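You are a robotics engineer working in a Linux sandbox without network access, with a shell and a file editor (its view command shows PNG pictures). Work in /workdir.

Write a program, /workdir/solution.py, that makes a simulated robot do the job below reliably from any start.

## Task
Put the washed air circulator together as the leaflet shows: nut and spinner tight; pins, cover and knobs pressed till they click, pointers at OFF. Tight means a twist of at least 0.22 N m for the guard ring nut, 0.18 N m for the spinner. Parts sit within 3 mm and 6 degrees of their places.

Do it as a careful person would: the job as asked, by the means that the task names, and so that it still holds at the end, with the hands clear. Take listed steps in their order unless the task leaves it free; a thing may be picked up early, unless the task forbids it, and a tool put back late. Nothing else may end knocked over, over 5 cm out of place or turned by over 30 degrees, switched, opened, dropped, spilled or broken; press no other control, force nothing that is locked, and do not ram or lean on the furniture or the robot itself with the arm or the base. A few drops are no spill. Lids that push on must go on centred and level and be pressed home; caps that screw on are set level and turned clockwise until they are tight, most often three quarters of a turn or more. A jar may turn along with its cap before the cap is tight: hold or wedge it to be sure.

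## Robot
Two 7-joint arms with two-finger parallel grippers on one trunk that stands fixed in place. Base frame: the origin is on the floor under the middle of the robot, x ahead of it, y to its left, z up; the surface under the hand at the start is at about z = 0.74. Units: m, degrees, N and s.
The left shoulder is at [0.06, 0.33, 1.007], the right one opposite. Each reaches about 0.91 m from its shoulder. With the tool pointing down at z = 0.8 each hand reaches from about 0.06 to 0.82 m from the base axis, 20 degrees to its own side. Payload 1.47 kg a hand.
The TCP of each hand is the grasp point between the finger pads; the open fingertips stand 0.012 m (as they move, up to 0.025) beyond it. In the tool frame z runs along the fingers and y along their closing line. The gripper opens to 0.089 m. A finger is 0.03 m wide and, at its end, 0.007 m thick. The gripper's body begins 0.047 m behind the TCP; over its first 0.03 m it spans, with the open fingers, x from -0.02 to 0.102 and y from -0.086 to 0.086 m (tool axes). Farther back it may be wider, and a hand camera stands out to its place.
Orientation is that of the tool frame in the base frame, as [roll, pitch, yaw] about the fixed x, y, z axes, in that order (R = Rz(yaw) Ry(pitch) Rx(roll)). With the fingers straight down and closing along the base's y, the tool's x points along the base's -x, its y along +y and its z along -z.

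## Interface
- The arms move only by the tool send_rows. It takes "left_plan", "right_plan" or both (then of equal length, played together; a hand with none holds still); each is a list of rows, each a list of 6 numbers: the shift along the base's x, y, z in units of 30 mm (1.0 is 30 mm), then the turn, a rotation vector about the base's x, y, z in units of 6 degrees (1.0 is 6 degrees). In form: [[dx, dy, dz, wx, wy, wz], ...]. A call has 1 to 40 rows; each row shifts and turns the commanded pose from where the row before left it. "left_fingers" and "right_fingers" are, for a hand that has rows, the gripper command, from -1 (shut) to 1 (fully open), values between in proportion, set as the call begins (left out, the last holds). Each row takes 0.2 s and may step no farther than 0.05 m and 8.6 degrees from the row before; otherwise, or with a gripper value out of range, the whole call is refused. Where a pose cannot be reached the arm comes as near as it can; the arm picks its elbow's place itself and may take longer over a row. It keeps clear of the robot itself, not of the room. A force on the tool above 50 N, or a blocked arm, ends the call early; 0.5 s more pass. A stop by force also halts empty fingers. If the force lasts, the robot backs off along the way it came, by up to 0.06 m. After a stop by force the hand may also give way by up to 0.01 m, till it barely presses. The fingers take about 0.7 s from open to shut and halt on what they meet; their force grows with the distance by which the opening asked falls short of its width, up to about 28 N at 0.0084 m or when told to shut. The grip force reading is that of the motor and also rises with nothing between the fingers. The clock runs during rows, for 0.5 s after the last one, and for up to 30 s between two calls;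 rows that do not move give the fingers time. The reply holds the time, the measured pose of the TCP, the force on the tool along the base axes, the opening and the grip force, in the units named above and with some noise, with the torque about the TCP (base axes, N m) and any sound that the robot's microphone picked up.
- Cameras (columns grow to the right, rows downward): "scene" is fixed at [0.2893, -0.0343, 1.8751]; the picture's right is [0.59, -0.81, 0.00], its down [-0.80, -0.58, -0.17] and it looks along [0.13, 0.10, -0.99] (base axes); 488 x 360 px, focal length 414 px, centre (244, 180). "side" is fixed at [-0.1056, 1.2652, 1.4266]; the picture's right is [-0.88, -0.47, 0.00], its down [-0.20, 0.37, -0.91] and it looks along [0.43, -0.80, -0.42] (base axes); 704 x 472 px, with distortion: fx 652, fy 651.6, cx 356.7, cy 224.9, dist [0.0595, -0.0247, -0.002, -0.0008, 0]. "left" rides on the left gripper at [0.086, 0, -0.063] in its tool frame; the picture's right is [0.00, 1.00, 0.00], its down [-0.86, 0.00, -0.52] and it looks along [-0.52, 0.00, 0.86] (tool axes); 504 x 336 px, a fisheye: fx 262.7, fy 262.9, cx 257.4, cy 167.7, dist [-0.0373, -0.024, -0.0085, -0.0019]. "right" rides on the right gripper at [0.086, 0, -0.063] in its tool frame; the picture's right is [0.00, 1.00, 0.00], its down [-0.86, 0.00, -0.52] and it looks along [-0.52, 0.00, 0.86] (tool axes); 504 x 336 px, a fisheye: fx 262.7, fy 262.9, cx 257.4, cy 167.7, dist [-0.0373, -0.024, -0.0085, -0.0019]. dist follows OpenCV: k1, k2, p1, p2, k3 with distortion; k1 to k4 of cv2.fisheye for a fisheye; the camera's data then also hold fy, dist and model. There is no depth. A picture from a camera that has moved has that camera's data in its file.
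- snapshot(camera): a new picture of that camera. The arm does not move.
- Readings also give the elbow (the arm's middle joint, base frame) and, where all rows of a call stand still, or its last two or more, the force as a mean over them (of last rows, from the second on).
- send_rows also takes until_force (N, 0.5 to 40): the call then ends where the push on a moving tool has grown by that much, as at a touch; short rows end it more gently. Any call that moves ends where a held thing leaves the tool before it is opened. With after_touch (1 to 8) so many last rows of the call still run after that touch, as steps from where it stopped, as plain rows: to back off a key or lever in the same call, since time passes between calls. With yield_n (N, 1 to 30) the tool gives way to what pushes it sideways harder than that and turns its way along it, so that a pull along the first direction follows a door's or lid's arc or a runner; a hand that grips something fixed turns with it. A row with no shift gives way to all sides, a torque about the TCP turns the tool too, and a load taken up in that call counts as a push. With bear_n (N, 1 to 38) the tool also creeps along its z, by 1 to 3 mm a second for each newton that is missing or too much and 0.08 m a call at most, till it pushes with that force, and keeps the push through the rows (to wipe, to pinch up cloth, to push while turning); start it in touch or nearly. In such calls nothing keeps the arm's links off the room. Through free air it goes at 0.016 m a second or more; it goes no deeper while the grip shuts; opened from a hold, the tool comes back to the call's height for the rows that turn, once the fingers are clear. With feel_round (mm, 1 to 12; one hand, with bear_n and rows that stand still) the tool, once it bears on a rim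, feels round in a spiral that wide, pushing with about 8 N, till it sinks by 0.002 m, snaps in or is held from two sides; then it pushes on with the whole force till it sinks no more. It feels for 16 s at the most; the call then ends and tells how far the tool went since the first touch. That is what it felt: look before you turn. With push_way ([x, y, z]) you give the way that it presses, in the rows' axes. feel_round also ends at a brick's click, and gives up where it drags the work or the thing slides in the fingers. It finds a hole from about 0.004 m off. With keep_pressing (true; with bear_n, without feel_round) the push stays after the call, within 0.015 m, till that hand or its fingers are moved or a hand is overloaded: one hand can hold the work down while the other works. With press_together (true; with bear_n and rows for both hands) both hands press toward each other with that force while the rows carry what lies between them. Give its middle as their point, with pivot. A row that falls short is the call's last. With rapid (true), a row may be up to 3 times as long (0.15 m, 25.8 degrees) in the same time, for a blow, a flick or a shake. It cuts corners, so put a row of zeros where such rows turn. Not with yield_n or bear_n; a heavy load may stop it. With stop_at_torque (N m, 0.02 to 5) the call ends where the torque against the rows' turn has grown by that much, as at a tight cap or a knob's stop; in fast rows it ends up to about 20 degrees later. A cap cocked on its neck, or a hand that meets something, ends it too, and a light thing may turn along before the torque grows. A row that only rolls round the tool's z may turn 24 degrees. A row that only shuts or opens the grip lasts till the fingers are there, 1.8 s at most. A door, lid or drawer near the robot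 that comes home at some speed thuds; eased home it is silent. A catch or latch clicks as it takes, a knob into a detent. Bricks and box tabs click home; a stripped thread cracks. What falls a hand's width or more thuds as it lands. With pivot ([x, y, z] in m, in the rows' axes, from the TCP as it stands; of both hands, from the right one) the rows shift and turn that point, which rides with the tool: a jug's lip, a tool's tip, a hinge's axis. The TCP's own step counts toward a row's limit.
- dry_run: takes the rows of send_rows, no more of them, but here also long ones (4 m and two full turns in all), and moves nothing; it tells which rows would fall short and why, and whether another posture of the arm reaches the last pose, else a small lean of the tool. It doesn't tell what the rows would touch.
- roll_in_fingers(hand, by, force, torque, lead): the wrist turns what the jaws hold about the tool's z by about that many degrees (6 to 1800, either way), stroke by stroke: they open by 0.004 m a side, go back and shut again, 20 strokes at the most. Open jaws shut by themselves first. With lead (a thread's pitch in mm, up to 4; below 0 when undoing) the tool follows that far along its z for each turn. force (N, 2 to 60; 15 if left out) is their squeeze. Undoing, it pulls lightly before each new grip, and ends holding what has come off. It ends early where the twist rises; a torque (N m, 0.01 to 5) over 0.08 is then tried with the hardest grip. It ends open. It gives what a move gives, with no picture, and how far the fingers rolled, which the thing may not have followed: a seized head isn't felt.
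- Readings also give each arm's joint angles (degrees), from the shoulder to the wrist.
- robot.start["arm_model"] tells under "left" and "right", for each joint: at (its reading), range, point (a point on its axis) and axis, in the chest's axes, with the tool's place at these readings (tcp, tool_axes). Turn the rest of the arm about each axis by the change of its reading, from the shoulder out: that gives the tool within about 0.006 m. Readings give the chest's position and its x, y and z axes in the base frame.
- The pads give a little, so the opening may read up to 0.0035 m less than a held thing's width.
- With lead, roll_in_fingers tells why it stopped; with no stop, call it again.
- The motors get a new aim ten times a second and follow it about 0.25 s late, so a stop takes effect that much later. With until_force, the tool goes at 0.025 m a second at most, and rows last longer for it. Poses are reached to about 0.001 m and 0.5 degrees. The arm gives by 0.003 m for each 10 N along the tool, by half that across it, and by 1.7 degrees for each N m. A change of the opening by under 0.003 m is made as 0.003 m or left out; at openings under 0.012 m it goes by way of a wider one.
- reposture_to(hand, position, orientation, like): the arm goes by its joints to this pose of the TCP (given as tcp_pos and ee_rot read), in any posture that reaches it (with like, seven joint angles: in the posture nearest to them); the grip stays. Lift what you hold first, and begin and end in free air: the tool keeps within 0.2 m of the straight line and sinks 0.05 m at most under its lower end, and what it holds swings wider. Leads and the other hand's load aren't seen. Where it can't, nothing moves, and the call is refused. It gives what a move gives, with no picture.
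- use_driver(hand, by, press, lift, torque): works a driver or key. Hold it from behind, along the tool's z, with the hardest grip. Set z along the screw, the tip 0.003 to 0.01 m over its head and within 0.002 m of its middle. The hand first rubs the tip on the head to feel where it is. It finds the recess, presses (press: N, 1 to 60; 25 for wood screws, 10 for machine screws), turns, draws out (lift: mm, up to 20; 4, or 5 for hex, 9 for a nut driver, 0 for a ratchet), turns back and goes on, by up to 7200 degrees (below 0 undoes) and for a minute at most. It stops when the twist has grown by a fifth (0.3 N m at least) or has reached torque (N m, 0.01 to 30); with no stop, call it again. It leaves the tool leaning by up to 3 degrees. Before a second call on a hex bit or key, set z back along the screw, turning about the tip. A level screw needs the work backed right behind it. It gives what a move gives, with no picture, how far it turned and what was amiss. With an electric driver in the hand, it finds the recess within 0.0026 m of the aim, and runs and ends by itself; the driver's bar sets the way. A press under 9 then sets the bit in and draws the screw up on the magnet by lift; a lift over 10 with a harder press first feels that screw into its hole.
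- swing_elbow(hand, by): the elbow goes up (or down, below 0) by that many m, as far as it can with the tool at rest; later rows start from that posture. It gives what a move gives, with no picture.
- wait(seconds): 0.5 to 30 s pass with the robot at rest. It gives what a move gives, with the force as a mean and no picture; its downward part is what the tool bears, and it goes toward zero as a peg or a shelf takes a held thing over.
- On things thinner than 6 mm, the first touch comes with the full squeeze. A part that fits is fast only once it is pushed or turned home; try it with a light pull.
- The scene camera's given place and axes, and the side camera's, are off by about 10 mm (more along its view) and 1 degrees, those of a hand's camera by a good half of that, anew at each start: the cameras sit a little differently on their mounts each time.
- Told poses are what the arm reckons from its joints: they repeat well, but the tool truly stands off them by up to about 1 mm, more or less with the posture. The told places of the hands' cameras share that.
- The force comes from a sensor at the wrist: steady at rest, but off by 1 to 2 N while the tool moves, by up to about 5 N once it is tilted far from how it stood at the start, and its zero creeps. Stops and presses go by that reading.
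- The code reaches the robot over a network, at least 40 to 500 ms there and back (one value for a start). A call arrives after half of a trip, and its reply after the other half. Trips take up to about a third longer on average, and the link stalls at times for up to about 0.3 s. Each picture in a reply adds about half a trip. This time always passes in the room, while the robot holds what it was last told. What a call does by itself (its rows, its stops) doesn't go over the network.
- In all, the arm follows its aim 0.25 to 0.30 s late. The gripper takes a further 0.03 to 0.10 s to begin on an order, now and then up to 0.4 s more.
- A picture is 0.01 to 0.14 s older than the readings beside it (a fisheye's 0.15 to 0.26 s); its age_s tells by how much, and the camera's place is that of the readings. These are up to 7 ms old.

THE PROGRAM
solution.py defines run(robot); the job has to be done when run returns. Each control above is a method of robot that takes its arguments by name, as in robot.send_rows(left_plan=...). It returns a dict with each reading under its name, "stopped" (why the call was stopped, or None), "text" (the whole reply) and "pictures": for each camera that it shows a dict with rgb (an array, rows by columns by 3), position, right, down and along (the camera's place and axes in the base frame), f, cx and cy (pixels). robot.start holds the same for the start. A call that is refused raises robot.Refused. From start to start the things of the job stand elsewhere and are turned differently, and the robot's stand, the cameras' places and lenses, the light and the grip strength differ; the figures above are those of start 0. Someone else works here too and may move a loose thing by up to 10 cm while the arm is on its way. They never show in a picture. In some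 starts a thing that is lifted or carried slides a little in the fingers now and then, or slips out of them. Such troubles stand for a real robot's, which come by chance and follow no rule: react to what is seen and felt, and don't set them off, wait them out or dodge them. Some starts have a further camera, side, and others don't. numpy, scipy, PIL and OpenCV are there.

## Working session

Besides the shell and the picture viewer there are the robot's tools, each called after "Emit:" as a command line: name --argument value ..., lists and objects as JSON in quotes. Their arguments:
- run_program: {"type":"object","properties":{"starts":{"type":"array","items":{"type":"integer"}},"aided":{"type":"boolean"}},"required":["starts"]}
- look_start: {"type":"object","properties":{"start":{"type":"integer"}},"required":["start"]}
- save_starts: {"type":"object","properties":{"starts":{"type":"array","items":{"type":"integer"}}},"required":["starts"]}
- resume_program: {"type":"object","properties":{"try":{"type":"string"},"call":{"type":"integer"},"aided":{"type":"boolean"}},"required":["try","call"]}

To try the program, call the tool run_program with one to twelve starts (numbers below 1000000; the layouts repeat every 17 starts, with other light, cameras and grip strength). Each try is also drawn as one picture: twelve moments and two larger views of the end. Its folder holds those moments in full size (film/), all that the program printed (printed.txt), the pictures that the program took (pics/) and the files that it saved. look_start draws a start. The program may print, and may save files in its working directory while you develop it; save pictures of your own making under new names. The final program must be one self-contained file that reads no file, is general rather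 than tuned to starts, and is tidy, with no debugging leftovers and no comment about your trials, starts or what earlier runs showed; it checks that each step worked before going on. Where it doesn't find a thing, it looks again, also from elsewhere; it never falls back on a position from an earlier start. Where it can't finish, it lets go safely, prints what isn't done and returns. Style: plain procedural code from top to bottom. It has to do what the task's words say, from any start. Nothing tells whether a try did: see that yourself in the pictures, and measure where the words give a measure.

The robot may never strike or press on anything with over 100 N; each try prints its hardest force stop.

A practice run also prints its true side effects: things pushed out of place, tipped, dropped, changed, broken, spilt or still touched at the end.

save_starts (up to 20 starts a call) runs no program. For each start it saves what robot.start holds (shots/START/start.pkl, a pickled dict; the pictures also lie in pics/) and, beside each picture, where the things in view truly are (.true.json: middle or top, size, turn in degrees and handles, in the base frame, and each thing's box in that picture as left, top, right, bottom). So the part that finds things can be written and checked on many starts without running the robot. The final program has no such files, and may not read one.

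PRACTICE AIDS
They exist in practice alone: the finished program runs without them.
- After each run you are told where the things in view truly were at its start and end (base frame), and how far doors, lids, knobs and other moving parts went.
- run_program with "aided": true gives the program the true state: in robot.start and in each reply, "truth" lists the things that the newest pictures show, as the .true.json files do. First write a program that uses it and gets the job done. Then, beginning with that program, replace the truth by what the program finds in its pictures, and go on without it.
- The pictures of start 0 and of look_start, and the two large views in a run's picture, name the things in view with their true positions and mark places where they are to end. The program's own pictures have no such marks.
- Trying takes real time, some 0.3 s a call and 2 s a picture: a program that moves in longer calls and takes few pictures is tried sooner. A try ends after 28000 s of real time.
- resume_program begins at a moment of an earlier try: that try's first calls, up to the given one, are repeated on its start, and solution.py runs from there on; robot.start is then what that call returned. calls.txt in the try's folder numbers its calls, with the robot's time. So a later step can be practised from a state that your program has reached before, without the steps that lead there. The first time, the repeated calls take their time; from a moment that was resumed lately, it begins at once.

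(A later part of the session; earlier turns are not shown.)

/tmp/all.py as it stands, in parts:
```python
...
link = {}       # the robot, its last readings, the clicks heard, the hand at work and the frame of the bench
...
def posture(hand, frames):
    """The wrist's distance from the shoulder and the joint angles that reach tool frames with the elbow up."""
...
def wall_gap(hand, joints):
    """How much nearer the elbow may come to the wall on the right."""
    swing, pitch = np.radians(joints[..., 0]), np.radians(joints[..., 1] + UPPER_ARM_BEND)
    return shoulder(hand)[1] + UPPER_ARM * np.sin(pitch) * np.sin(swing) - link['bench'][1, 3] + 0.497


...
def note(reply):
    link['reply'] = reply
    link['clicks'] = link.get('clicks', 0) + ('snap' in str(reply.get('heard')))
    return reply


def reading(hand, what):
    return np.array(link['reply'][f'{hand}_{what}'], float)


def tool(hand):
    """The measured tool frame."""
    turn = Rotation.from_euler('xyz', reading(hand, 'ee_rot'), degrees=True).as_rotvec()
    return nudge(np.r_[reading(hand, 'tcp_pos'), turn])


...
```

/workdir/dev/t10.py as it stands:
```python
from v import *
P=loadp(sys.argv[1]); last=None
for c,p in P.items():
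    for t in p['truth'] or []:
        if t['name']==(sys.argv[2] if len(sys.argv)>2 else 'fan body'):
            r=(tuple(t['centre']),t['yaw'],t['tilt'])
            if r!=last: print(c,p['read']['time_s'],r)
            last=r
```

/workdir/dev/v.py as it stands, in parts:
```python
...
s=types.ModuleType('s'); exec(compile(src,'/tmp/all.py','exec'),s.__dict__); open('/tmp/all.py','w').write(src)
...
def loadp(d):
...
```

View /tmp/a.png

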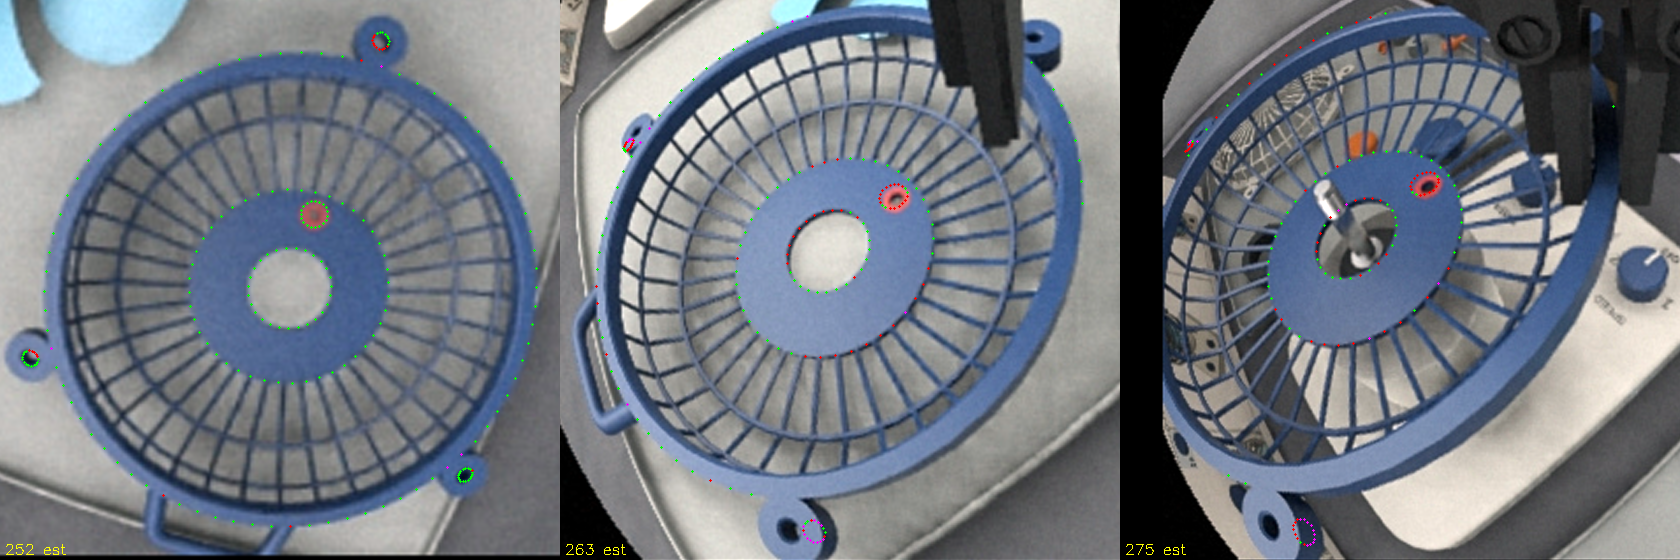

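```bash
cd /workdir && sed -n '/> fit_spinner/,/! insert/p' runs/022_start9/log.txt | sed -n 1,400p | awk '/> insert/{f=1} f{print; n++} n>22{exit}' | cut -c1-175;  sed -n '/> fit_spinner/,/> insert/p' runs/022_start9/log.txt | grep -v " \. " | head -14 | cut -c1-175; cd dev; python t10.py 22:9 'fan body'; python t10.py 22:9 'fan impeller'; python t10.py 22:9 'guard ring nut'
```

```text
 784.5 #494    > insert right 0.004 0.0015
 788.9 #495     . send r 18  (0.7113 0.0861 0.9450 s30 l40) F [-0.4, -0.2, 0.1] Tz 0.01 o 0.0288 q3 6 q7 11  
 788.9 #495     > regard right
 788.9 #496      fit spinner moved [ 0.  -0.   2.3] share 0.90 err [-0.7 -0.1  2. ] true [0.719, 0.09, 0.922] yaw -75.0/-74 tilt 0/0
 788.9 #496      fit spinner moved [0.  0.  6.2] share 0.90 err [-0.7 -0.1  1.9] true [0.719, 0.09, 0.922] yaw -75.0/-74 tilt 0/0
 788.9 #496      fit spinner moved [ 0.   0.  10.3] share 0.90 err [-0.7 -0.1  1.9] true [0.719, 0.09, 0.922] yaw -75.0/-74 tilt 0/0
 788.9 #496       in hand [-13.1   0.2  28.2] err [-0.7 -0.1  2. ] true [0.719, 0.09, 0.922] yaw -75.0/-74 tilt 0/0
 790.5 #497     . send r 4 {'until_force': 6} (0.7121 0.0868 0.9352 s30 l40) F [-0.42, -0.13, 0.39] Tz 0.01 o 0.0288 q3 5 q7 12  
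 791.5 #498     . send r 2  (0.7121 0.0869 0.9332 s30 l40) F [-0.8, -0.1, -0.1] Tz -0.01 o 0.0288 q3 5 q7 12  
 792.5 #499     . send r 2  (0.7120 0.0868 0.9313 s30 l40) F [-0.5, 0.0, -0.2] Tz -0.01 o 0.0288 q3 5 q7 12  
 793.5 #500     . send r 2  (0.7120 0.0866 0.9297 s30 l40) F [-0.8, -0.2, 0.6] Tz -0.02 o 0.0288 q3 5 q7 12  
 794.5 #501     . send r 2  (0.7120 0.0866 0.9297 s30 l40) F [0.9, -0.4, 2.4] Tz -0.01 o 0.0288 q3 5 q7 12  
 795.5 #502     . send r 2  (0.7120 0.0866 0.9297 s30 l40) F [-1.6, -1.0, 4.5] Tz -0.03 o 0.0288 q3 5 q7 12  
 795.5 #502     > regard right
 795.5 #503      fit spinner moved [-0.2  0.3  1.2] share 0.79 err [-1.1  0.7  3.9] true [0.72, 0.09, 0.906] yaw -75.0/-75 tilt 0/0
 795.5 #503      fit spinner moved [-0.2  0.3  5.2] share 0.79 err [-1.1  0.7  3.9] true [0.72, 0.09, 0.906] yaw -75.0/-75 tilt 0/0
 795.5 #503      fit spinner moved [-0.2  0.3  9.2] share 0.79 err [-1.1  0.7  3.9] true [0.72, 0.09, 0.906] yaw -75.0/-75 tilt 0/0
 795.5 #503       in hand [-12.3  -0.1  27.2] err [-1.1  0.7  3.9] true [0.72, 0.09, 0.906] yaw -75.0/-75 tilt 0/0
 797.1 #504     . send r 4  (0.7121 0.0867 0.9297 s30 l40) F [-3.7, -1.9, 0.1] Tz -0.04 o 0.0288 q3 5 q7 12  
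 798.1 #505     . send r 2  (0.7120 0.0866 0.9297 s30 l40) F [-0.7, -0.3, 1.7] Tz -0.01 o 0.0288 q3 5 q7 12  
 799.1 #506     . send r 2  (0.7120 0.0866 0.9297 s30 l40) F [-3.2, -1.0, 5.2] Tz -0.03 o 0.0288 q3 5 q7 12  
 800.5 #507     . send r 4  (0.7121 0.0867 0.9297 s30 l40) F [-2.8, -1.4, -1.0] Tz -0.06 o 0.0288 q3 5 q7 12  
 801.6 #508     . send r 2  (0.7120 0.0867 0.9297 s30 l40) F [1.2, -0.6, 2.2] Tz -0.01 o 0.0288 q3 5 q7 12  
 738.8 #461  > fit_spinner spinner
 738.8 #461   > find spinner
 738.8 #461    > survey right 0
 750.7 #471     fit tray moved [0.4 0.4 0. ] share 0.96 err [-0.5  0.8  0. ] true [0.69, -0.195, 0.75] yaw -90.0/-90 tilt 0/0
 750.7 #471      seen front guard(17,-343) cover(-71,-205) spinner(-3,-170) pin 1(-155,-303) pin 2(-190,-459) pin 3(-181,-345)
 750.7 #471   > install spinner 0.004 0.0015
 750.7 #471    choose spinner cost 0.67 right (0.7127 -0.0810 0.7768 s15 l40) (0.7140 0.0870 0.9298 s31 l40)
 750.7 #471    > locate right
 765.0 #478     fit rim moved [-1.2  0.3 -0.1] share 0.80 err [-0.8  0.2  0.4] true [0.724, 0.091, 0.86] yaw -90.0/-90 tilt 0/0
 765.0 #478    > pick right spinner
 772.5 #483     fit spinner moved [-0.9 -0.1  0. ] share 0.83 err [-1.5  0.7  0. ] true [0.72, -0.08, 0.753] yaw -90.0/-90 tilt 0/0
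 772.5 #483     > grasp right spinner 0.029
 782.5 #492     > regard right
 782.5 #493      fit spinner moved [ 0.9 -0.5  0. ] share 0.62 err [-0.6  0.2  0. ] true [0.72, -0.08, 0.753] yaw -90.0/-90 tilt 0/0
5 10.8 ((0.695, 0.09, 0.82), -90.0, 0)
123 177.4 ((0.695, 0.089, 0.82), -90.0, 0)
326 448.4 ((0.695, 0.09, 0.82), -90.0, 0)
412 677.9 ((0.695, 0.09, 0.82), -89.0, 0)
588 895.7 ((0.693, 0.088, 0.82), -90.0, 0)
702 1038.0 ((0.692, 0.086, 0.82), -91.0, 0)
813 1174.6 ((0.691, 0.083, 0.82), -92.0, 0)
925 1310.5 ((0.692, 0.081, 0.82), -91.0, 0)
1043 1454.3 ((0.692, 0.08, 0.82), -91.0, 0)
1159 1594.5 ((0.691, 0.077, 0.82), -92.0, 0)
1192 1638.9 ((0.69, 0.076, 0.82), -92.0, 0)
5 10.8 ((0.619, 0.291, 0.757), -90.0, 0)
435 711.0 ((0.723, 0.091, 0.926), -102.0, 0)
468 748.3 ((0.723, 0.09, 0.877), -101.0, 0)
588 895.7 ((0.722, 0.088, 0.877), -102.0, 0)
623 944.0 ((0.721, 0.088, 0.877), -102.0, 0)
702 1038.0 ((0.72, 0.085, 0.877), -104.0, 0)
813 1174.6 ((0.719, 0.082, 0.877), -104.0, 0)
925 1310.5 ((0.72, 0.08, 0.877), -104.0, 0)
1043 1454.3 ((0.72, 0.08, 0.877), -103.0, 0)
1159 1594.5 ((0.718, 0.075, 0.877), -105.0, 0)
1192 1638.9 ((0.718, 0.074, 0.877), -105.0, 0)
5 10.8 ((0.795, -0.08, 0.751), -90.0, 0)
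307 426.4 ((0.72, 0.09, 0.877), -75.0, 0)
326 448.4 ((0.72, 0.09, 0.857), -75.0, 0)
412 677.9 ((0.72, 0.09, 0.85), -95.0, 0)
588 895.7 ((0.718, 0.088, 0.85), -96.0, 0)
702 1038.0 ((0.717, 0.085, 0.85), -97.0, 0)
813 1174.6 ((0.716, 0.082, 0.85), -97.0, 0)
925 1310.5 ((0.717, 0.08, 0.85), -96.0, 0)
1159 1594.5 ((0.716, 0.076, 0.85), -97.0, 0)
1192 1638.9 ((0.715, 0.075, 0.85), -98.0, 0)
```

```bash
cd /workdir && sed -n '/> fit_pin/,/! fit_pin/p' runs/022_start0/log.txt | head -28 | cut -c1-215; echo; grep -B14 -m1 "! grasp" runs/022_start7/log.txt | cut -c1-170; echo;  grep -B12 -m1 "! grasp" runs/022_start3/log.txt | cut -c1-170
```

```text
1135.6 #579  > fit_pin pin 1
1135.6 #579   > find pin 1
1135.6 #579    > survey right 0
1139.2 #580     . repo r 0  (0.4069 -0.0238 0.9949 s41 l17) F [-0.3, -0.6, 0.9] Tz 0.05 o 0.0888 q3 0 q7 0  
1140.7 #581     . send r 3  (0.4065 -0.0240 0.9567 s42 l17) F [-0.4, -0.4, 1.1] Tz 0.05 o 0.0888 q3 0 q7 -0  
1143.6 #583     . repo r 0  (0.4351 -0.2070 0.9522 s18 l9) F [-0.1, -0.2, 1.0] Tz 0.03 o 0.0888 q3 1 q7 -0  
1145.7 #584     . send r 2  (0.4349 -0.2099 0.9523 s18 l9) F [-0.4, -0.3, 1.1] Tz 0.04 o 0.0888 q3 0 q7 -0  
1145.7 #585     fit tray moved [0. 0. 0.] share 0.95 err [ 0.3 -0.1  0. ] true [0.44, -0.145, 0.75] yaw -90.0/-90 tilt 0/0
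1145.7 #585      seen cover(-68,-170) pin 1(-126,-404) pin 2(-154,-371) pin 3(-187,-298)
1145.7 #585   > study_pins pin 1
1149.7 #586    . send r 11  (0.3790 -0.2571 0.9080 s39 l11) F [-0.5, -0.2, 0.6] Tz 0.02 o 0.0888 q3 -10 q7 -28 stopped in row 8 (right hand): the arm was blocked (forearm on something outside); the commanded pose is
1149.7 #586    ! study_pins Setback('the right arm was stopped on its way: stopped in row 8 (right hand): the arm was blocked (forearm on something outside); the commanded pose is now the measured one')
1149.7 #586   ! fit_pin Setback('the right arm was stopped on its way: stopped in row 8 (right hand): the arm was blocked (forearm on something outside); the commanded pose is now the measured one')
1149.7 #586  > fit_pin pin 1
1149.7 #586   > find pin 1
1149.7 #586    > survey right 0
1151.4 #587     . repo r 0  (0.4065 -0.0229 0.9553 s41 l17) F [-0.5, -0.6, 0.6] Tz 0.05 o 0.0888 q3 2 q7 0  {'the right forearm leant on something, up to 5 N': ''}
1152.8 #588     . send r 2  (0.4071 -0.0248 0.9557 s42 l17) F [-0.3, -0.6, 0.7] Tz 0.04 o 0.0888 q3 1 q7 -1  
1155.7 #590     . repo r 0  (0.4352 -0.2080 0.9518 s18 l9) F [-0.5, -0.2, 0.8] Tz 0.03 o 0.0888 q3 0 q7 -0  
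1157.8 #591     . send r 2  (0.4346 -0.2087 0.9527 s18 l9) F [-0.5, -0.1, 1.0] Tz 0.01 o 0.0888 q3 0 q7 -0  
1157.8 #592     fit tray moved [-0.1 -0.   0. ] share 0.91 err [ 0.3 -0.3  0. ] true [0.44, -0.145, 0.75] yaw -90.0/-90 tilt 0/0
1157.8 #592      seen cover(-68,-170) pin 1(-127,-404) pin 2(-155,-371) pin 3(-187,-298)
1157.8 #592   > study_pins pin 1
1163.6 #593    . send r 11  (0.3778 -0.2576 0.9083 s40 l11) F [-0.4, -0.6, 1.0] Tz 0.02 o 0.0888 q3 -5 q7 -32 stopped in row 8 (right hand): the arm was blocked; the commanded pose is now the measured one {'the righ
1163.6 #593    ! study_pins Setback('the right arm was stopped on its way: stopped in row 8 (right hand): the arm was blocked; the commanded pose is now the measured one')
1163.6 #593   ! fit_pin Setback('the right arm was stopped on its way: stopped in row 8 (right hand): the arm was blocked; the commanded pose is now the measured one')
1163.6 #593  > fit_pin pin 1
1163.6 #593   > find pin 1

 105.8 #68     . send r 2  (0.5513 0.0976 0.9169 s-7 l37) F [-0.6, -0.2, -1.1] Tz 0.05 o 0.089 q3 -2 q7 88  
 105.8 #69     fit body moved [-0.1 -0.4 -0.2] share 0.77 err [0.7 0.3 0.3] true [0.588, 0.091, 0.82] yaw -90.0/-91 tilt 0/0
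 105.8 #69    > pick right knob 1
 107.4 #70     . send r 1 {'right_fingers': -0.09909909909909909} (0.5513 0.0976 0.9170 s-7 l37) F [-0.66, -0.21, -1.07] Tz 0.05 o 0.0403 q3 -2 q7 88  
 110.0 #71     . repo r 0  (0.4600 -0.0596 0.8407 s37 l8) F [-0.1, 0.0, -0.5] Tz -0.01 o 0.0403 q3 3 q7 -3  
 111.1 #72     . send r 2  (0.4596 -0.0599 0.8213 s37 l8) F [-0.1, 0.0, -0.6] Tz 0.0 o 0.0403 q3 2 q7 -3  
 111.1 #73     fit knob 1 moved [ 0.  -0.7  0. ] share 0.89 err [0.6 0.5 0.2] true [0.459, -0.061, 0.752] yaw -163.0/-158 tilt 0/0
 111.1 #73     fit pointer moved [-0.1 -0.4  0. ] share 1.00 err [0.5 0.2 0.2] true [0.459, -0.061, 0.752] yaw -163.0/-162 tilt 0/0
 111.1 #73     > grasp right knob 1 0.0268
 113.3 #74      . send r 5 {'until_force': 6} (0.4605 -0.0601 0.7976 s33 l8) F [-0.12, 0.15, -0.5] Tz 0.0 o 0.0403 q3 2 q7 2  
 114.4 #75      . send r 2  (0.4597 -0.0608 0.7937 s33 l8) F [0.1, 0.0, -0.4] Tz 0.01 o 0.0403 q3 2 q7 2  
 115.4 #76      . send r 2  (0.4598 -0.0604 0.7897 s33 l8) F [-0.1, -0.1, -0.5] Tz 0.0 o 0.0403 q3 2 q7 3  
 116.5 #77      . send r 2  (0.4601 -0.0605 0.7866 s33 l8) F [-1.0, -0.3, 2.3] Tz -0.03 o 0.0403 q3 1 q7 3  
 117.5 #78      . send r 2  (0.4601 -0.0604 0.7866 s33 l8) F [-1.6, -0.7, 4.0] Tz -0.05 o 0.0403 q3 1 q7 3  
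 117.5 #78      ! grasp Setback('the fingers met something beside the knob')

 964.6 #558     . send r 2  (0.7299 -0.2007 0.8609 s14 l40) F [-0.3, -0.7, 0.8] Tz 0.06 o 0.056 q3 6 q7 -14  
 964.6 #559     fit front guard moved [-0.6  0.   0. ] share 0.89 err [-2.  -1.3  0. ] true [0.729, -0.198, 0.771] yaw -90.0/-90 tilt 0/0
 964.6 #559     > grasp right front guard 0.0412
 966.8 #560      . send r 5 {'until_force': 6} (0.7304 -0.2008 0.8382 s15 l40) F [-0.18, -0.67, 0.79] Tz 0.06 o 0.056 q3 8 q7 -14  
 967.9 #561      . send r 2  (0.7302 -0.2008 0.8346 s15 l40) F [-0.4, -0.7, 0.8] Tz 0.06 o 0.056 q3 8 q7 -14  
 968.9 #562      . send r 2  (0.7297 -0.2008 0.8299 s15 l40) F [-0.2, -0.6, 1.2] Tz 0.05 o 0.056 q3 8 q7 -14  
 970.0 #563      . send r 2  (0.7298 -0.2010 0.8262 s15 l40) F [-0.3, -0.7, 0.8] Tz 0.04 o 0.056 q3 8 q7 -14  
 971.1 #564      . send r 2  (0.7297 -0.2009 0.8223 s15 l40) F [0.0, -0.7, 0.9] Tz 0.07 o 0.056 q3 8 q7 -14  
 972.1 #565      . send r 2  (0.7298 -0.2008 0.8177 s15 l40) F [-0.1, -0.6, 0.6] Tz 0.05 o 0.056 q3 8 q7 -14  
 973.2 #566      . send r 2  (0.7297 -0.2010 0.8168 s15 l40) F [-0.3, -0.7, 1.0] Tz 0.07 o 0.056 q3 8 q7 -14  
 974.3 #567      . send r 2  (0.7299 -0.2008 0.8158 s15 l40) F [-0.2, -0.6, 0.9] Tz 0.06 o 0.056 q3 8 q7 -15  
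 975.5 #568      . send r 1 {'right_fingers': -1.0} (0.7298 -0.2008 0.8158 s15 l40) F [-0.19, -0.6, 1.0] Tz 0.05 o 0.0 q3 8 q7 -15  
 975.5 #568      ! grasp Setback('the fingers did not close on the front guard')
```

```bash
cd /workdir/dev && python t10.py 22:7 'control knob' | head -5 | cut -c1-170; python t10.py 22:3 'front guard' | head -4; python t10.py 22:4 'guard ring nut' | head -3;  python t10.py 22:14 'guard ring nut' | head -3; cat > t26.py <<'E'
from v import *
R=[]
for d in sorted(glob.glob('../runs/02[02]_start*')):
    P=loadp(d)
    for c,p in P.items():
        if p['hand']!='right' or p['bench'] is None: continue
        s.note(p['read']); s.link['bench']=p['bench']; j=s.reading('right','joint angles'); sp,J=s.posture('right',s.tool('right'))
        g=s.wall_gap('right',J); e=s.reading('right','elbow')[1]-p['bench'][1,3]+0.497
        R.append((j[2],j[1],g*1000,e*1000,(e-g)*1000))
R=np.array(R); 
for lo,hi in((-60,-25),(-25,-12),(-12,-5),(-5,5),(5,12),(12,25),(25,60)):
  for a,b in((-60,-10),(-10,10),(10,70)):
    m=(R[:,0]>=lo)&(R[:,0]<hi)&(R[:,1]>=a)&(R[:,1]<b)
    if m.any(): print('q3',lo,hi,'q2',a,b,m.sum(),'dev mean %.0f min %.0f max %.0f'%(R[m,4].mean(),R[m,4].min(),R[m,4].max()),'min gap %.0f'%R[m,3].min())
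E
python t26.py
```

```text
5 10.0 ((0.459, -0.061, 0.752), -163.0, 0)
5 10.0 ((0.469, -0.143, 0.752), -90.0, 0)
9 14.4 ((0.459, -0.061, 0.752), -163.0, 0)
9 14.4 ((0.469, -0.143, 0.752), -90.0, 0)
13 19.4 ((0.459, -0.061, 0.752), -163.0, 0)
5 10.8 ((0.729, -0.198, 0.771), -90.0, 0)
574 982.6 ((0.682, -0.191, 0.771), -90.0, 0)
597 1013.8 ((0.683, -0.192, 0.771), -90.0, 0)
600 1022.4 ((0.708, 0.144, 0.919), -92.0, 0)
5 10.5 ((0.695, -0.08, 0.751), -90.0, 0)
82 123.6 ((0.699, -0.081, 0.751), -91.0, 0)
85 132.8 ((0.698, -0.081, 0.751), -91.0, 0)
5 11.2 ((0.795, -0.08, 0.751), -90.0, 0)
259 418.1 ((0.795, -0.11, 0.751), -91.0, 0)
290 465.8 ((0.795, -0.11, 0.751), -90.0, 0)
q3 -60 -25 q2 -10 10 1 dev mean -21 min -21 max -21 min gap 59
q3 -60 -25 q2 10 70 5 dev mean 42 min 35 max 58 min gap 204
q3 -25 -12 q2 -60 -10 1 dev mean -19 min -19 max -19 min gap 57
q3 -25 -12 q2 -10 10 9 dev mean -1 min -6 max 5 min gap 14
q3 -25 -12 q2 10 70 17 dev mean 24 min 17 max 36 min gap 153
q3 -12 -5 q2 -10 10 64 dev mean 1 min -5 max 6 min gap 18
q3 -12 -5 q2 10 70 25 dev mean 14 min 2 max 30 min gap 67
q3 -5 5 q2 -60 -10 80 dev mean 1 min -3 max 3 min gap 3
q3 -5 5 q2 -10 10 84 dev mean 0 min -3 max 3 min gap 20
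q3 -5 5 q2 10 70 428 dev mean -1 min -13 max 21 min gap 45
q3 5 12 q2 -10 10 23 dev mean 0 min -7 max 3 min gap 11
q3 5 12 q2 10 70 35 dev mean -10 min -21 max -3 min gap 49
q3 12 25 q2 -60 -10 2 dev mean 40 min 27 max 52 min gap 48
q3 12 25 q2 -10 10 8 dev mean -0 min -16 max 3 min gap 44
q3 12 25 q2 10 70 12 dev mean -23 min -37 max -8 min gap 7
q3 25 60 q2 10 70 2 dev mean -41 min -42 max -41 min gap 103
```

```bash
cd /workdir && wc -l src/*.py && cat src/a_base.py src/b_arm.py src/c_room.py
```

```text
  109 src/a_base.py
   93 src/b_arm.py
   60 src/c_room.py
  117 src/d_move.py
   70 src/e_see.py
  130 src/f_fit.py
   57 src/g_find.py
  160 src/h_survey.py
  273 src/i_handle.py
  120 src/j_pins.py
  180 src/k_job.py
 1369 total
"""Assembles the air circulator in the order of its leaflet.

Units are m, degrees and N. A part's frame has its origin under its axis and z up as
it is fitted. A tool pose is (x, y, z, side, lean): `side` is the compass direction of
the hand's camera, `lean` swings the fingers from straight down toward that side.
"""
import cv2
import numpy as np
from scipy.optimize import least_squares
from scipy.spatial.transform import Rotation

HANDS = ('left', 'right')
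TABLE, TRAY_FLOOR = 0.740, 0.744
WIDE = 0.0888
UP = np.array([0.0, 0.0, 1.0])

# Places on the body, on a guard and on the tray that has the pins' sockets.
AXIS, PEG = (0, 0), (-0.0315, 0)
STEMS = [(-0.105, 0.045), (-0.105, -0.045)]
LUGS = [(-0.098, 0), (0.049, -0.0849), (0.049, 0.0849)]
SOCKETS = [(-0.12, -0.02), (-0.12, -0.065), (-0.12, -0.11)]

link = {}       # the robot, its last readings, the clicks heard, the hand at work and the frame of the bench
aim = {}        # hand -> commanded tool frame
mount = {}      # hand -> shift and turn of its camera from where it is said to be
held = {}       # hand -> (name, frame of the part in the tool frame)
where = {}      # name -> frame of a thing as last seen
fixed = set()   # the body and the parts that sit on it
fast = set()    # the parts that have clicked home or are tight
turns = {}      # name -> degrees by which a threaded part has been turned on


class Setback(Exception):
    """A step did not work and has to be begun again."""


# ---------------------------------------------------------------- frames

def upright(x=0.0, y=0.0, z=0.0, yaw=0.0):
    c, s = np.cos(np.radians(yaw)), np.sin(np.radians(yaw))
    return np.array([[c, -s, 0, x], [s, c, 0, y], [0, 0, 1, z], [0, 0, 0, 1.0]])


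def nudge(step):
    """The frame for a shift (m) and a rotation vector (rad)."""
    frame = np.eye(4)
    frame[:3, :3], frame[:3, 3] = Rotation.from_rotvec(step[3:]).as_matrix(), step[:3]
    return frame


def tool_frame(pose):
    pose = np.asarray(pose, float)
    side, lean = np.radians(pose[..., 3]), np.radians(pose[..., 4])
    c, s, cl, sl, zero = np.cos(side), np.sin(side), np.cos(lean), np.sin(lean), 0 * side
    rows = [[c * cl, s, c * sl, pose[..., 0]], [s * cl, -c, s * sl, pose[..., 1]],
            [sl, zero, -cl, pose[..., 2]], [zero, zero, zero, zero + 1]]
    return np.moveaxis(np.array(rows), (0, 1), (-2, -1))


def tool_pose(frame):
    side = np.degrees(np.arctan2(frame[..., 0, 1], -frame[..., 1, 1]))
    lean = np.degrees(np.arctan2(frame[..., 2, 0], -frame[..., 2, 2]))
    return np.concatenate([frame[..., :3, 3], side[..., None], lean[..., None]], -1)


def apply(frame, points):
    return np.asarray(points, float) @ np.swapaxes(frame[..., :3, :3], -1, -2) + (
        frame[:3, 3] if frame.ndim == 2 else frame[..., None, :3, 3])


def inverse(frame):
    return np.linalg.inv(frame)


def raised(frame, height):
    return upright(z=height) @ frame


def wrap(angle):
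    return (angle + 180) % 360 - 180


def heading(vector):
    return np.degrees(np.arctan2(vector[..., 1], vector[..., 0]))


def toward(angle):
    angle = np.radians(angle)
    return np.stack([np.cos(angle), np.sin(angle), 0 * angle], -1)


def length(vector):
    return np.linalg.norm(vector, axis=-1)


def dot(first, second):
    return (first * second).sum(-1)


def kind(name):
    return name.rstrip(' 0123456789')


def forget(name):
    where.pop(name, None)
    turns.pop(name, None)
    fixed.discard(name)


# ---------------------------------------------------------------- the arms

UPPER_ARM, FOREARM, WRIST_OFFSET, HAND_LENGTH = 0.2977, 0.3511, 0.076, 0.247
UPPER_ARM_BEND, FOREARM_BEND = 10.15, 12.75
STRETCH = 0.636
PARKED = {'left': (0.38, 0.50, 1.0, 25, 5), 'right': (0.50, -0.31, 1.0, 3, 5)}
CAMERA = np.array([[0, -0.8559, -0.5172, 0.0862], [1, 0, 0, 0], [0, -0.5172, 0.8559, -0.063], [0, 0, 0, 1]])


def other(hand):
    return HANDS[hand == 'left']


def shoulder(hand):
    start = link['robot'].start
    return np.add(start['chest position'], start['arm_model'][hand]['point'][0])


def bearing(hand, point):
    return heading(np.asarray(point)[..., :3] - shoulder(hand))


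def posture(hand, frames):
    """The wrist's distance from the shoulder and the joint angles that reach tool frames with the elbow up."""
    rolls = np.arange(-180, 180, 3.0)
    along = frames[..., None, :3, 2]
    out = apply(frames, toward(rolls)) - frames[..., None, :3, 3]
    wrist = frames[..., None, :3, 3] - HAND_LENGTH * along - WRIST_OFFSET * out - shoulder(hand)
    span, ahead, hinge = length(wrist), toward(heading(wrist)), np.cross(out, along)
    rise, level = np.arcsin(wrist[..., 2] / span), np.cross(UP, ahead)
    lower, upper = (np.arccos(np.clip((span ** 2 + a ** 2 - b ** 2) / (2 * span * a), -1, 1))
                    for a, b in ((FOREARM, UPPER_ARM), (UPPER_ARM, FOREARM)))
    slope = rise - lower - np.radians(FOREARM_BEND)
    forearm = np.cos(slope)[..., None] * ahead + np.sin(slope)[..., None] * UP
    twist = np.degrees(np.arctan2(dot(np.cross(level, hinge), forearm), dot(level, hinge)))
    pitch = 90 - np.degrees(rise + upper) - UPPER_ARM_BEND
    sign = 1 if hand == 'right' else -1
    joints = [sign * heading(wrist), pitch, 0 * span, 90 - np.degrees(slope) - pitch, sign * twist,
              np.degrees(np.arctan2(dot(out, -forearm), -dot(along, forearm))) % 360 - 180, -sign * (rolls + 0 * span)]
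    best = np.argmin(abs(dot(hinge, forearm)) * 400 + abs(twist), -1)[..., None]
    span, *joints = (np.take_along_axis(values, best, -1)[..., 0] for values in [span] + joints)
    return span, np.stack(joints, -1)


def wall_gap(hand, joints):
    """How much nearer the elbow may come to the wall on the right."""
    swing, pitch = np.radians(joints[..., 0]), np.radians(joints[..., 1] + UPPER_ARM_BEND)
    return shoulder(hand)[1] + UPPER_ARM * np.sin(pitch) * np.sin(swing) - link['bench'][1, 3] + 0.497


def strain(hand, frames):
    """How awkward tool frames are for the arm; from 1 on they are out of bounds."""
    span, joints = posture(hand, frames)
    return np.max([(span - 0.56) / (STRETCH - 0.56), (0.30 - span) / 0.10, 1 - wall_gap(hand, joints) / 0.016,
                   abs(joints[..., 4]) / 60, (abs(joints[..., 6]) - 70) / 72,
                   (0.26 - length(frames[..., :2, 3] - PARKED[other(hand)][:2])) / 0.02, 0 * span], 0)


def within_reach(hand, poses):
    """The poses, shifted toward the shoulder if they are too far, and away from it if the elbow would meet the wall."""
    poses = np.array(poses, float)
    for _ in range(5):
        span, joints = posture(hand, tool_frame(poses))
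        shift = np.clip(-4 * wall_gap(hand, joints), 0, 0.04) * (joints[..., 0] > 0) - np.maximum(span - STRETCH, 0)
        poses[..., :3] += shift[..., None] * toward(bearing(hand, poses))
    return poses


def fingertip(opening):
    """How far the fingertips stand beyond the TCP."""
    return np.sqrt(0.055 ** 2 - (opening / 2 - 0.009) ** 2) - 0.0297


def finger_points(opening, step):
    """Points on the outside of both fingers, in the tool frame."""
    across = np.linspace(-0.015, 0.015, round(0.03 / step) + 1)
    points = [(x, y, 0) for x in across for y in (0, 0.0035)]
    for back in np.arange(0, min(10 * step, 0.046), step):
        points += [(x, 0.007 + 0.41 * back, -back) for x in across] + [(x, 0, -back) for x in (-0.015, 0.015)]
    points = np.add(points, [0, opening / 2, fingertip(opening)])
    return np.vstack([points, points * [1, -1, 1]])


def hand_points(opening, step):
    """Points on the fingers and, with some room to spare, on the gripper, its camera and the wrist."""
    across = np.linspace(-1, 1, 9) * (0.063 + 0.3 * opening)
    points = [(x, y, -0.043) for x in (-0.023, 0.023) for y in across]
    points += [(x, y, z) for x in (-0.023, 0.023) for y in across[[0, 2, 6, 8]] for z in (-0.06, -0.078)]
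    points += [(x, y, z) for x, z in ((0.045, -0.07), (0.07, -0.06), (0.106, -0.045), (0.117, -0.085)) for y in (-0.022, 0, 0.022)]
    points += [0.053 * toward(a) - back * UP for a in range(0, 360, 45) for back in (0.095, 0.14, 0.19, 0.24, 0.29)]
    return np.vstack([finger_points(opening, step), points])


# ---------------------------------------------------------------- what is in the way

def block(radius, top, bottom=0.0, middle=AXIS, hollow=-1.0, sizes=(0, 0)):
    """An upright cylinder or tube; with sizes, its round corners are drawn apart into a box."""
    return radius, top, bottom, middle, hollow, sizes


BULK = {
    'knob': [block(0.0135, 0.017)], 'nut': [block(0.025, 0.014)], 'spinner': [block(0.015, 0.018)],
    'cover': [block(0.021, 0.018)], 'socket': [block(0.011, 0.016)],
    'pin': [block(0.007, 0.027, 0.013), block(0.003, 0.013)],
    'impeller': [block(0.019, 0.026), block(0.04, 0.013), block(0.076, 0.024, hollow=0.04)],
    'rear guard': [block(0.06, 0.004), block(0.076, 0.014, hollow=0.06), block(0.09, 0.041, hollow=0.078),
                   block(0.005, 0.041, 0.03, (0.105, 0), sizes=(0.012, 0.025))] + [block(0.01, 0.041, 0.03, lug) for lug in LUGS],
    'front guard': [block(0.09, 0.012), block(0.083, 0.024), block(0.074, 0.033), block(0.06, 0.040), block(0.021, 0.054)]
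    + [block(0.01, 0.009, middle=lug) for lug in LUGS],
    'body': [block(0.03, 0.026, middle=(-0.025, 0), sizes=(0.085, 0.055)), block(0.04, 0.1), block(0.016, 0.118), block(0.005, 0.161),
             block(0.005, 0.09, sizes=(0.015, 0.055))],
    'tray': [block(0.015, 0.012, hollow=0.011, sizes=(0.14, 0.15)), block(0.015, 0, -0.01, sizes=(0.14, 0.15))],
}


def clearance(points, skip=(), from_above=False):
    """Distance of points from the table, the things on it, the leaflet and the wall.

    From above, the room under the assembly's overhang does not count as free.
    """
    local = apply(inverse(link['bench']), points)
    gaps = [0.82 * (0.135 - local[..., 0]) + 0.57 * local[..., 2], local[..., 1] + 0.60, local[..., 2] + 0.004]
    for name in set(where) - set(skip):
        local = apply(inverse(where[name]), points)
        for radius, top, bottom, middle, hollow, sizes in BULK[kind(name)]:
            out = length(np.maximum(abs(local[..., :2] - middle) - sizes, 0))
            under = bottom - local[..., 2] - (from_above and name in fixed)
            gaps.append(np.max([out - radius, hollow - out, local[..., 2] - top, under], 0))
        gaps = [np.min(gaps, 0)]
    return np.min(gaps, 0)


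def outline(name):
    """Points round a part, in its own frame."""
    return np.vstack([np.r_[middle, height] + radius * toward(np.arange(0, 360, 30.0))
                      for radius, top, bottom, middle, _, _ in BULK[kind(name)] for height in (bottom, top)])


def room(hand, frames, opening=None):
    """The least clearance of the hand and its load in each of the tool frames."""
    points, skip = hand_points(opening or float(reading(hand, 'opening')), 0.015), ()
    if hand in held:
        name, grip = held[hand]
        points, skip = np.vstack([points, apply(grip, outline(name))]), (name,)
    return clearance(apply(frames, points), skip, True).min(-1)


def floor(point):
    """The height of the table or the tray under a point."""
    inside = [(abs(apply(inverse(frame), point)[:2]) < (0.155, 0.165)).all() for name, frame in where.items() if kind(name) == 'tray']
    return TRAY_FLOOR if any(inside) else TABLE
```

```bash
cd /workdir && cat src/d_move.py src/e_see.py
```

```text
# ---------------------------------------------------------------- moving

def note(reply):
    link['reply'] = reply
    link['clicks'] = link.get('clicks', 0) + ('snap' in str(reply.get('heard')))
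    return reply


def reading(hand, what):
    return np.array(link['reply'][f'{hand}_{what}'], float)


def tool(hand):
    """The measured tool frame."""
    turn = Rotation.from_euler('xyz', reading(hand, 'ee_rot'), degrees=True).as_rotvec()
    return nudge(np.r_[reading(hand, 'tcp_pos'), turn])


def follow(hand, frames, **options):
    """Sends the hand through the frames, a row each. Returns why it was stopped, if it was."""
    for first in range(0, len(frames), 40):
        rows = []
        for frame in frames[first:first + 40]:
            turn = Rotation.from_matrix(frame[:3, :3] @ aim[hand][:3, :3].T).as_rotvec(degrees=True)
            rows.append(np.r_[(frame - aim[hand])[:3, 3] / 0.03, turn / 6].tolist())
            aim[hand] = frame
        reply = note(link['robot'].send_rows(**{hand + '_plan': rows}, **options))
        if reply['stopped'] or any('out of reach' in key for key in reply):
            aim[hand] = tool(hand)
            return reply['stopped'] or 'out of reach'
    return None


def glide(hand, goal, step=0.02, turn=6, rest=0, **options):
    """Moves the tool to a frame in a straight line."""
    start = aim[hand]
    shift = (goal - start)[:3, 3]
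    rotation = Rotation.from_matrix(goal[:3, :3] @ start[:3, :3].T).as_rotvec()
    count = int(max(length(shift) / step, np.degrees(length(rotation)) / turn)) + 1
    frames = []
    for share in np.arange(1, count + 1) / count:
        frames.append(nudge(np.r_[start[:3, 3] + share * shift, share * rotation]))
        frames[-1][:3, :3] = frames[-1][:3, :3] @ start[:3, :3]
    return follow(hand, frames + [goal] * rest, **options)


def fingers(hand, opening):
    follow(hand, [aim[hand]], **{hand + '_fingers': float(np.clip(2 * opening / WIDE - 1, -1, 1))})
    return float(reading(hand, 'opening'))


def route(hand, start, goal, height):
    """Three legs of poses from start to goal: up, round the shoulder at no less than the height, and down."""
    ends = np.array([start, goal])
    bearings = bearing(hand, ends)
    ends[:, 3] = wrap(ends[:, 3] - bearings)
    ends[:, 0], ends[:, 1] = length((ends[:, :3] - shoulder(hand))[:, :2]), bearings
    corners = ends[[0, 0, 1, 1]]
    corners[1:3, 2] = np.maximum(corners[1:3, 2], height)
    legs = []
    for a, b in zip(corners, corners[1:]):
        out, swing, rise, turn, lean = b - a
        count = max(length([out, np.radians(swing) * max(a[0], b[0]), rise]) / 0.025, np.hypot(turn + swing, lean) / 6.5)
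        leg = np.linspace(a, b, int(count) + 2)[1:]
        leg[:, 3] += leg[:, 1]
        leg[:, :2] = (shoulder(hand) + leg[:, :1] * toward(leg[:, 1]))[:, :2]
        legs.append(within_reach(hand, leg))
    return legs


def reposture(hand, frame):
    """Takes the tool to a frame by the arm's joints, so that the elbow ends up on top."""
    angles = Rotation.from_matrix(frame[:3, :3]).as_euler('xyz', degrees=True)
    reply = note(link['robot'].reposture_to(hand=hand, position=frame[:3, 3].tolist(), orientation=angles.tolist(),
                                            like=posture(hand, frame)[1].tolist()))
    aim[hand] = tool(hand)
    return reply['stopped']


def travel(hand, goal):
    """Takes the hand and its load to a tool frame, as low as clears everything on the way."""
    start, end = tool_pose(aim[hand]), tool_pose(goal)
    stretch = length((end - start)[:3]) / 0.15 + abs(end[4] - start[4]) / 40
    by_joints = hand not in held and (stretch > 1 or abs(wrap(end[3] - start[3])) > 60 or abs(reading(hand, 'joint angles')[2]) > 20)
    least = min(0.025, *(room(hand, np.array([aim[hand], goal])) - 0.002))
    for height in np.arange(min(start[2], end[2]), 1.12, 0.01):
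        up, across, down = (tool_frame(leg) for leg in route(hand, start, end, height))
        sagging = across.copy()
        sagging[:, 2, 3] -= by_joints * 0.05 * min(stretch, 1) * np.sin(np.linspace(0, np.pi, len(across)))
        if room(hand, sagging).min() >= max(least, 0.02 * min(stretch * 3, 1)):
            break
    rows = [*up, up[-1], *across, across[-1], *down, down[-1]]
    if by_joints and not (height > start[2] and follow(hand, up)):
        try:
            if not reposture(hand, across[-1]):
                rows = [*down, down[-1]]
        except link['robot'].Refused:
            rows = [*across, across[-1], *down, down[-1]]
    stop = link['reply']['stopped'] if by_joints else None
    stop = stop or follow(hand, rows)
    if stop:
        raise Setback(f'the {hand} arm was stopped on its way: {stop}')


def park(hand):
    """Takes the hand up and out to its own side."""
    spot = tool_frame(PARKED[hand])
    if length((aim[hand] - spot)[:3, 3]) > 0.01:
        travel(hand, spot)


def call_on(hand):
    """Makes room for a hand."""
    park(other(hand))
    link['hand'] = hand


# ---------------------------------------------------------------- cameras

def view_of(hand, picture):
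    turn = Rotation.from_matrix(np.stack([picture['right'], picture['down'], picture['along']], 1))
    rgb = picture['rgb'].astype(np.float32)
    lit = rgb[rgb.min(-1) > 40]
    rgb /= np.median(lit / lit.mean(-1, keepdims=True), 0)
    told = nudge(np.r_[picture['position'], turn.as_rotvec()])
    return dict(picture, rgb=rgb, hand=hand, told=told, tool=told @ inverse(CAMERA), opening=float(reading(hand, 'opening')))


def snap(hand):
    return view_of(hand, link['robot'].snapshot(camera=hand)['pictures'][hand])


def look(hand, point, distance, turn=0, lean=25):
    """A picture of a point from about that distance, turn from the arm's bearing and lean."""
    options = []
    for share in (1, 0.6, 0.2):
        for extra in (0, 0.03, 0.06, 0.1):
            for more in (0, -8, 8, -16, 16, -26, 26, 36, -36):
                frame = tool_frame([0, 0, 0, bearing(hand, point) + share * turn, min(lean + more, 66)])
                options.append(upright(*(point - apply(frame @ CAMERA, (distance + extra) * UP))) @ frame)
    options = np.array(options)
    travel(hand, options[np.argmin(np.maximum(strain(hand, options), 0.85) + 10 * (room(hand, options, WIDE) < 0.02))])
    if reading(hand, 'opening') < WIDE - 0.005:
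        fingers(hand, WIDE)
    return snap(hand)


def eye(view):
    return view['told'] @ nudge(mount[view['hand']])


def project(view, points):
    """Fisheye pixels of points that are given in the camera's frame."""
    radius = length(points[..., :2]) + 1e-12
    angle = np.minimum(np.arctan2(radius, points[..., 2]), 1.25)
    bent = angle * np.polyval(np.r_[view['dist'][::-1], 1], angle ** 2)
    return points[..., :2] * (bent / radius)[..., None] * [view['f'], view['fy']] + [view['cx'], view['cy']]


def in_sight(view, points):
    """Which points lie in the picture and not behind the gripper."""
    pixels = project(view, apply(inverse(eye(view)), points))
    seen = (pixels > 5).all(-1) & (pixels < np.array(view['rgb'].shape[1::-1]) - 6).all(-1)
    seen &= length(pixels - [view['cx'], view['cy']]) < 0.92 * view['f']
    origin = (inverse(view['tool']) @ eye(view))[:3, 3]
    rays = apply(inverse(view['tool']), points) - origin + 1e-9
    tip, half = fingertip(view['opening']), view['opening'] / 2
    boxes = [((-0.016, half - 0.0008, -0.1), (0.016, half + 0.008, tip + 0.001)),
             ((-0.016, half, -0.1), (0.016, half + 0.016, tip - 0.006)),
             ((-0.018, half - 0.006, -0.1), (0.018, half + 0.03, tip - 0.034)),
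             ((-0.03, 0, -0.1), (0.03, 0.08, -0.04))]
    for box in boxes:
        for mirror in ([1, 1, 1], [1, -1, 1]):
            ends = (np.multiply(box, mirror) - origin) / rays[..., None, :]
            seen &= ends.min(-2).max(-1) > np.minimum(ends.max(-2).min(-1), 1)
    return seen


def sample(view, pixels):
    pixels = pixels.astype(np.float32)
    return cv2.remap(view['rgb'], pixels[..., 0], pixels[..., 1], cv2.INTER_CUBIC)


def colours(view, points):
    return sample(view, project(view, apply(inverse(eye(view)), points)))
```

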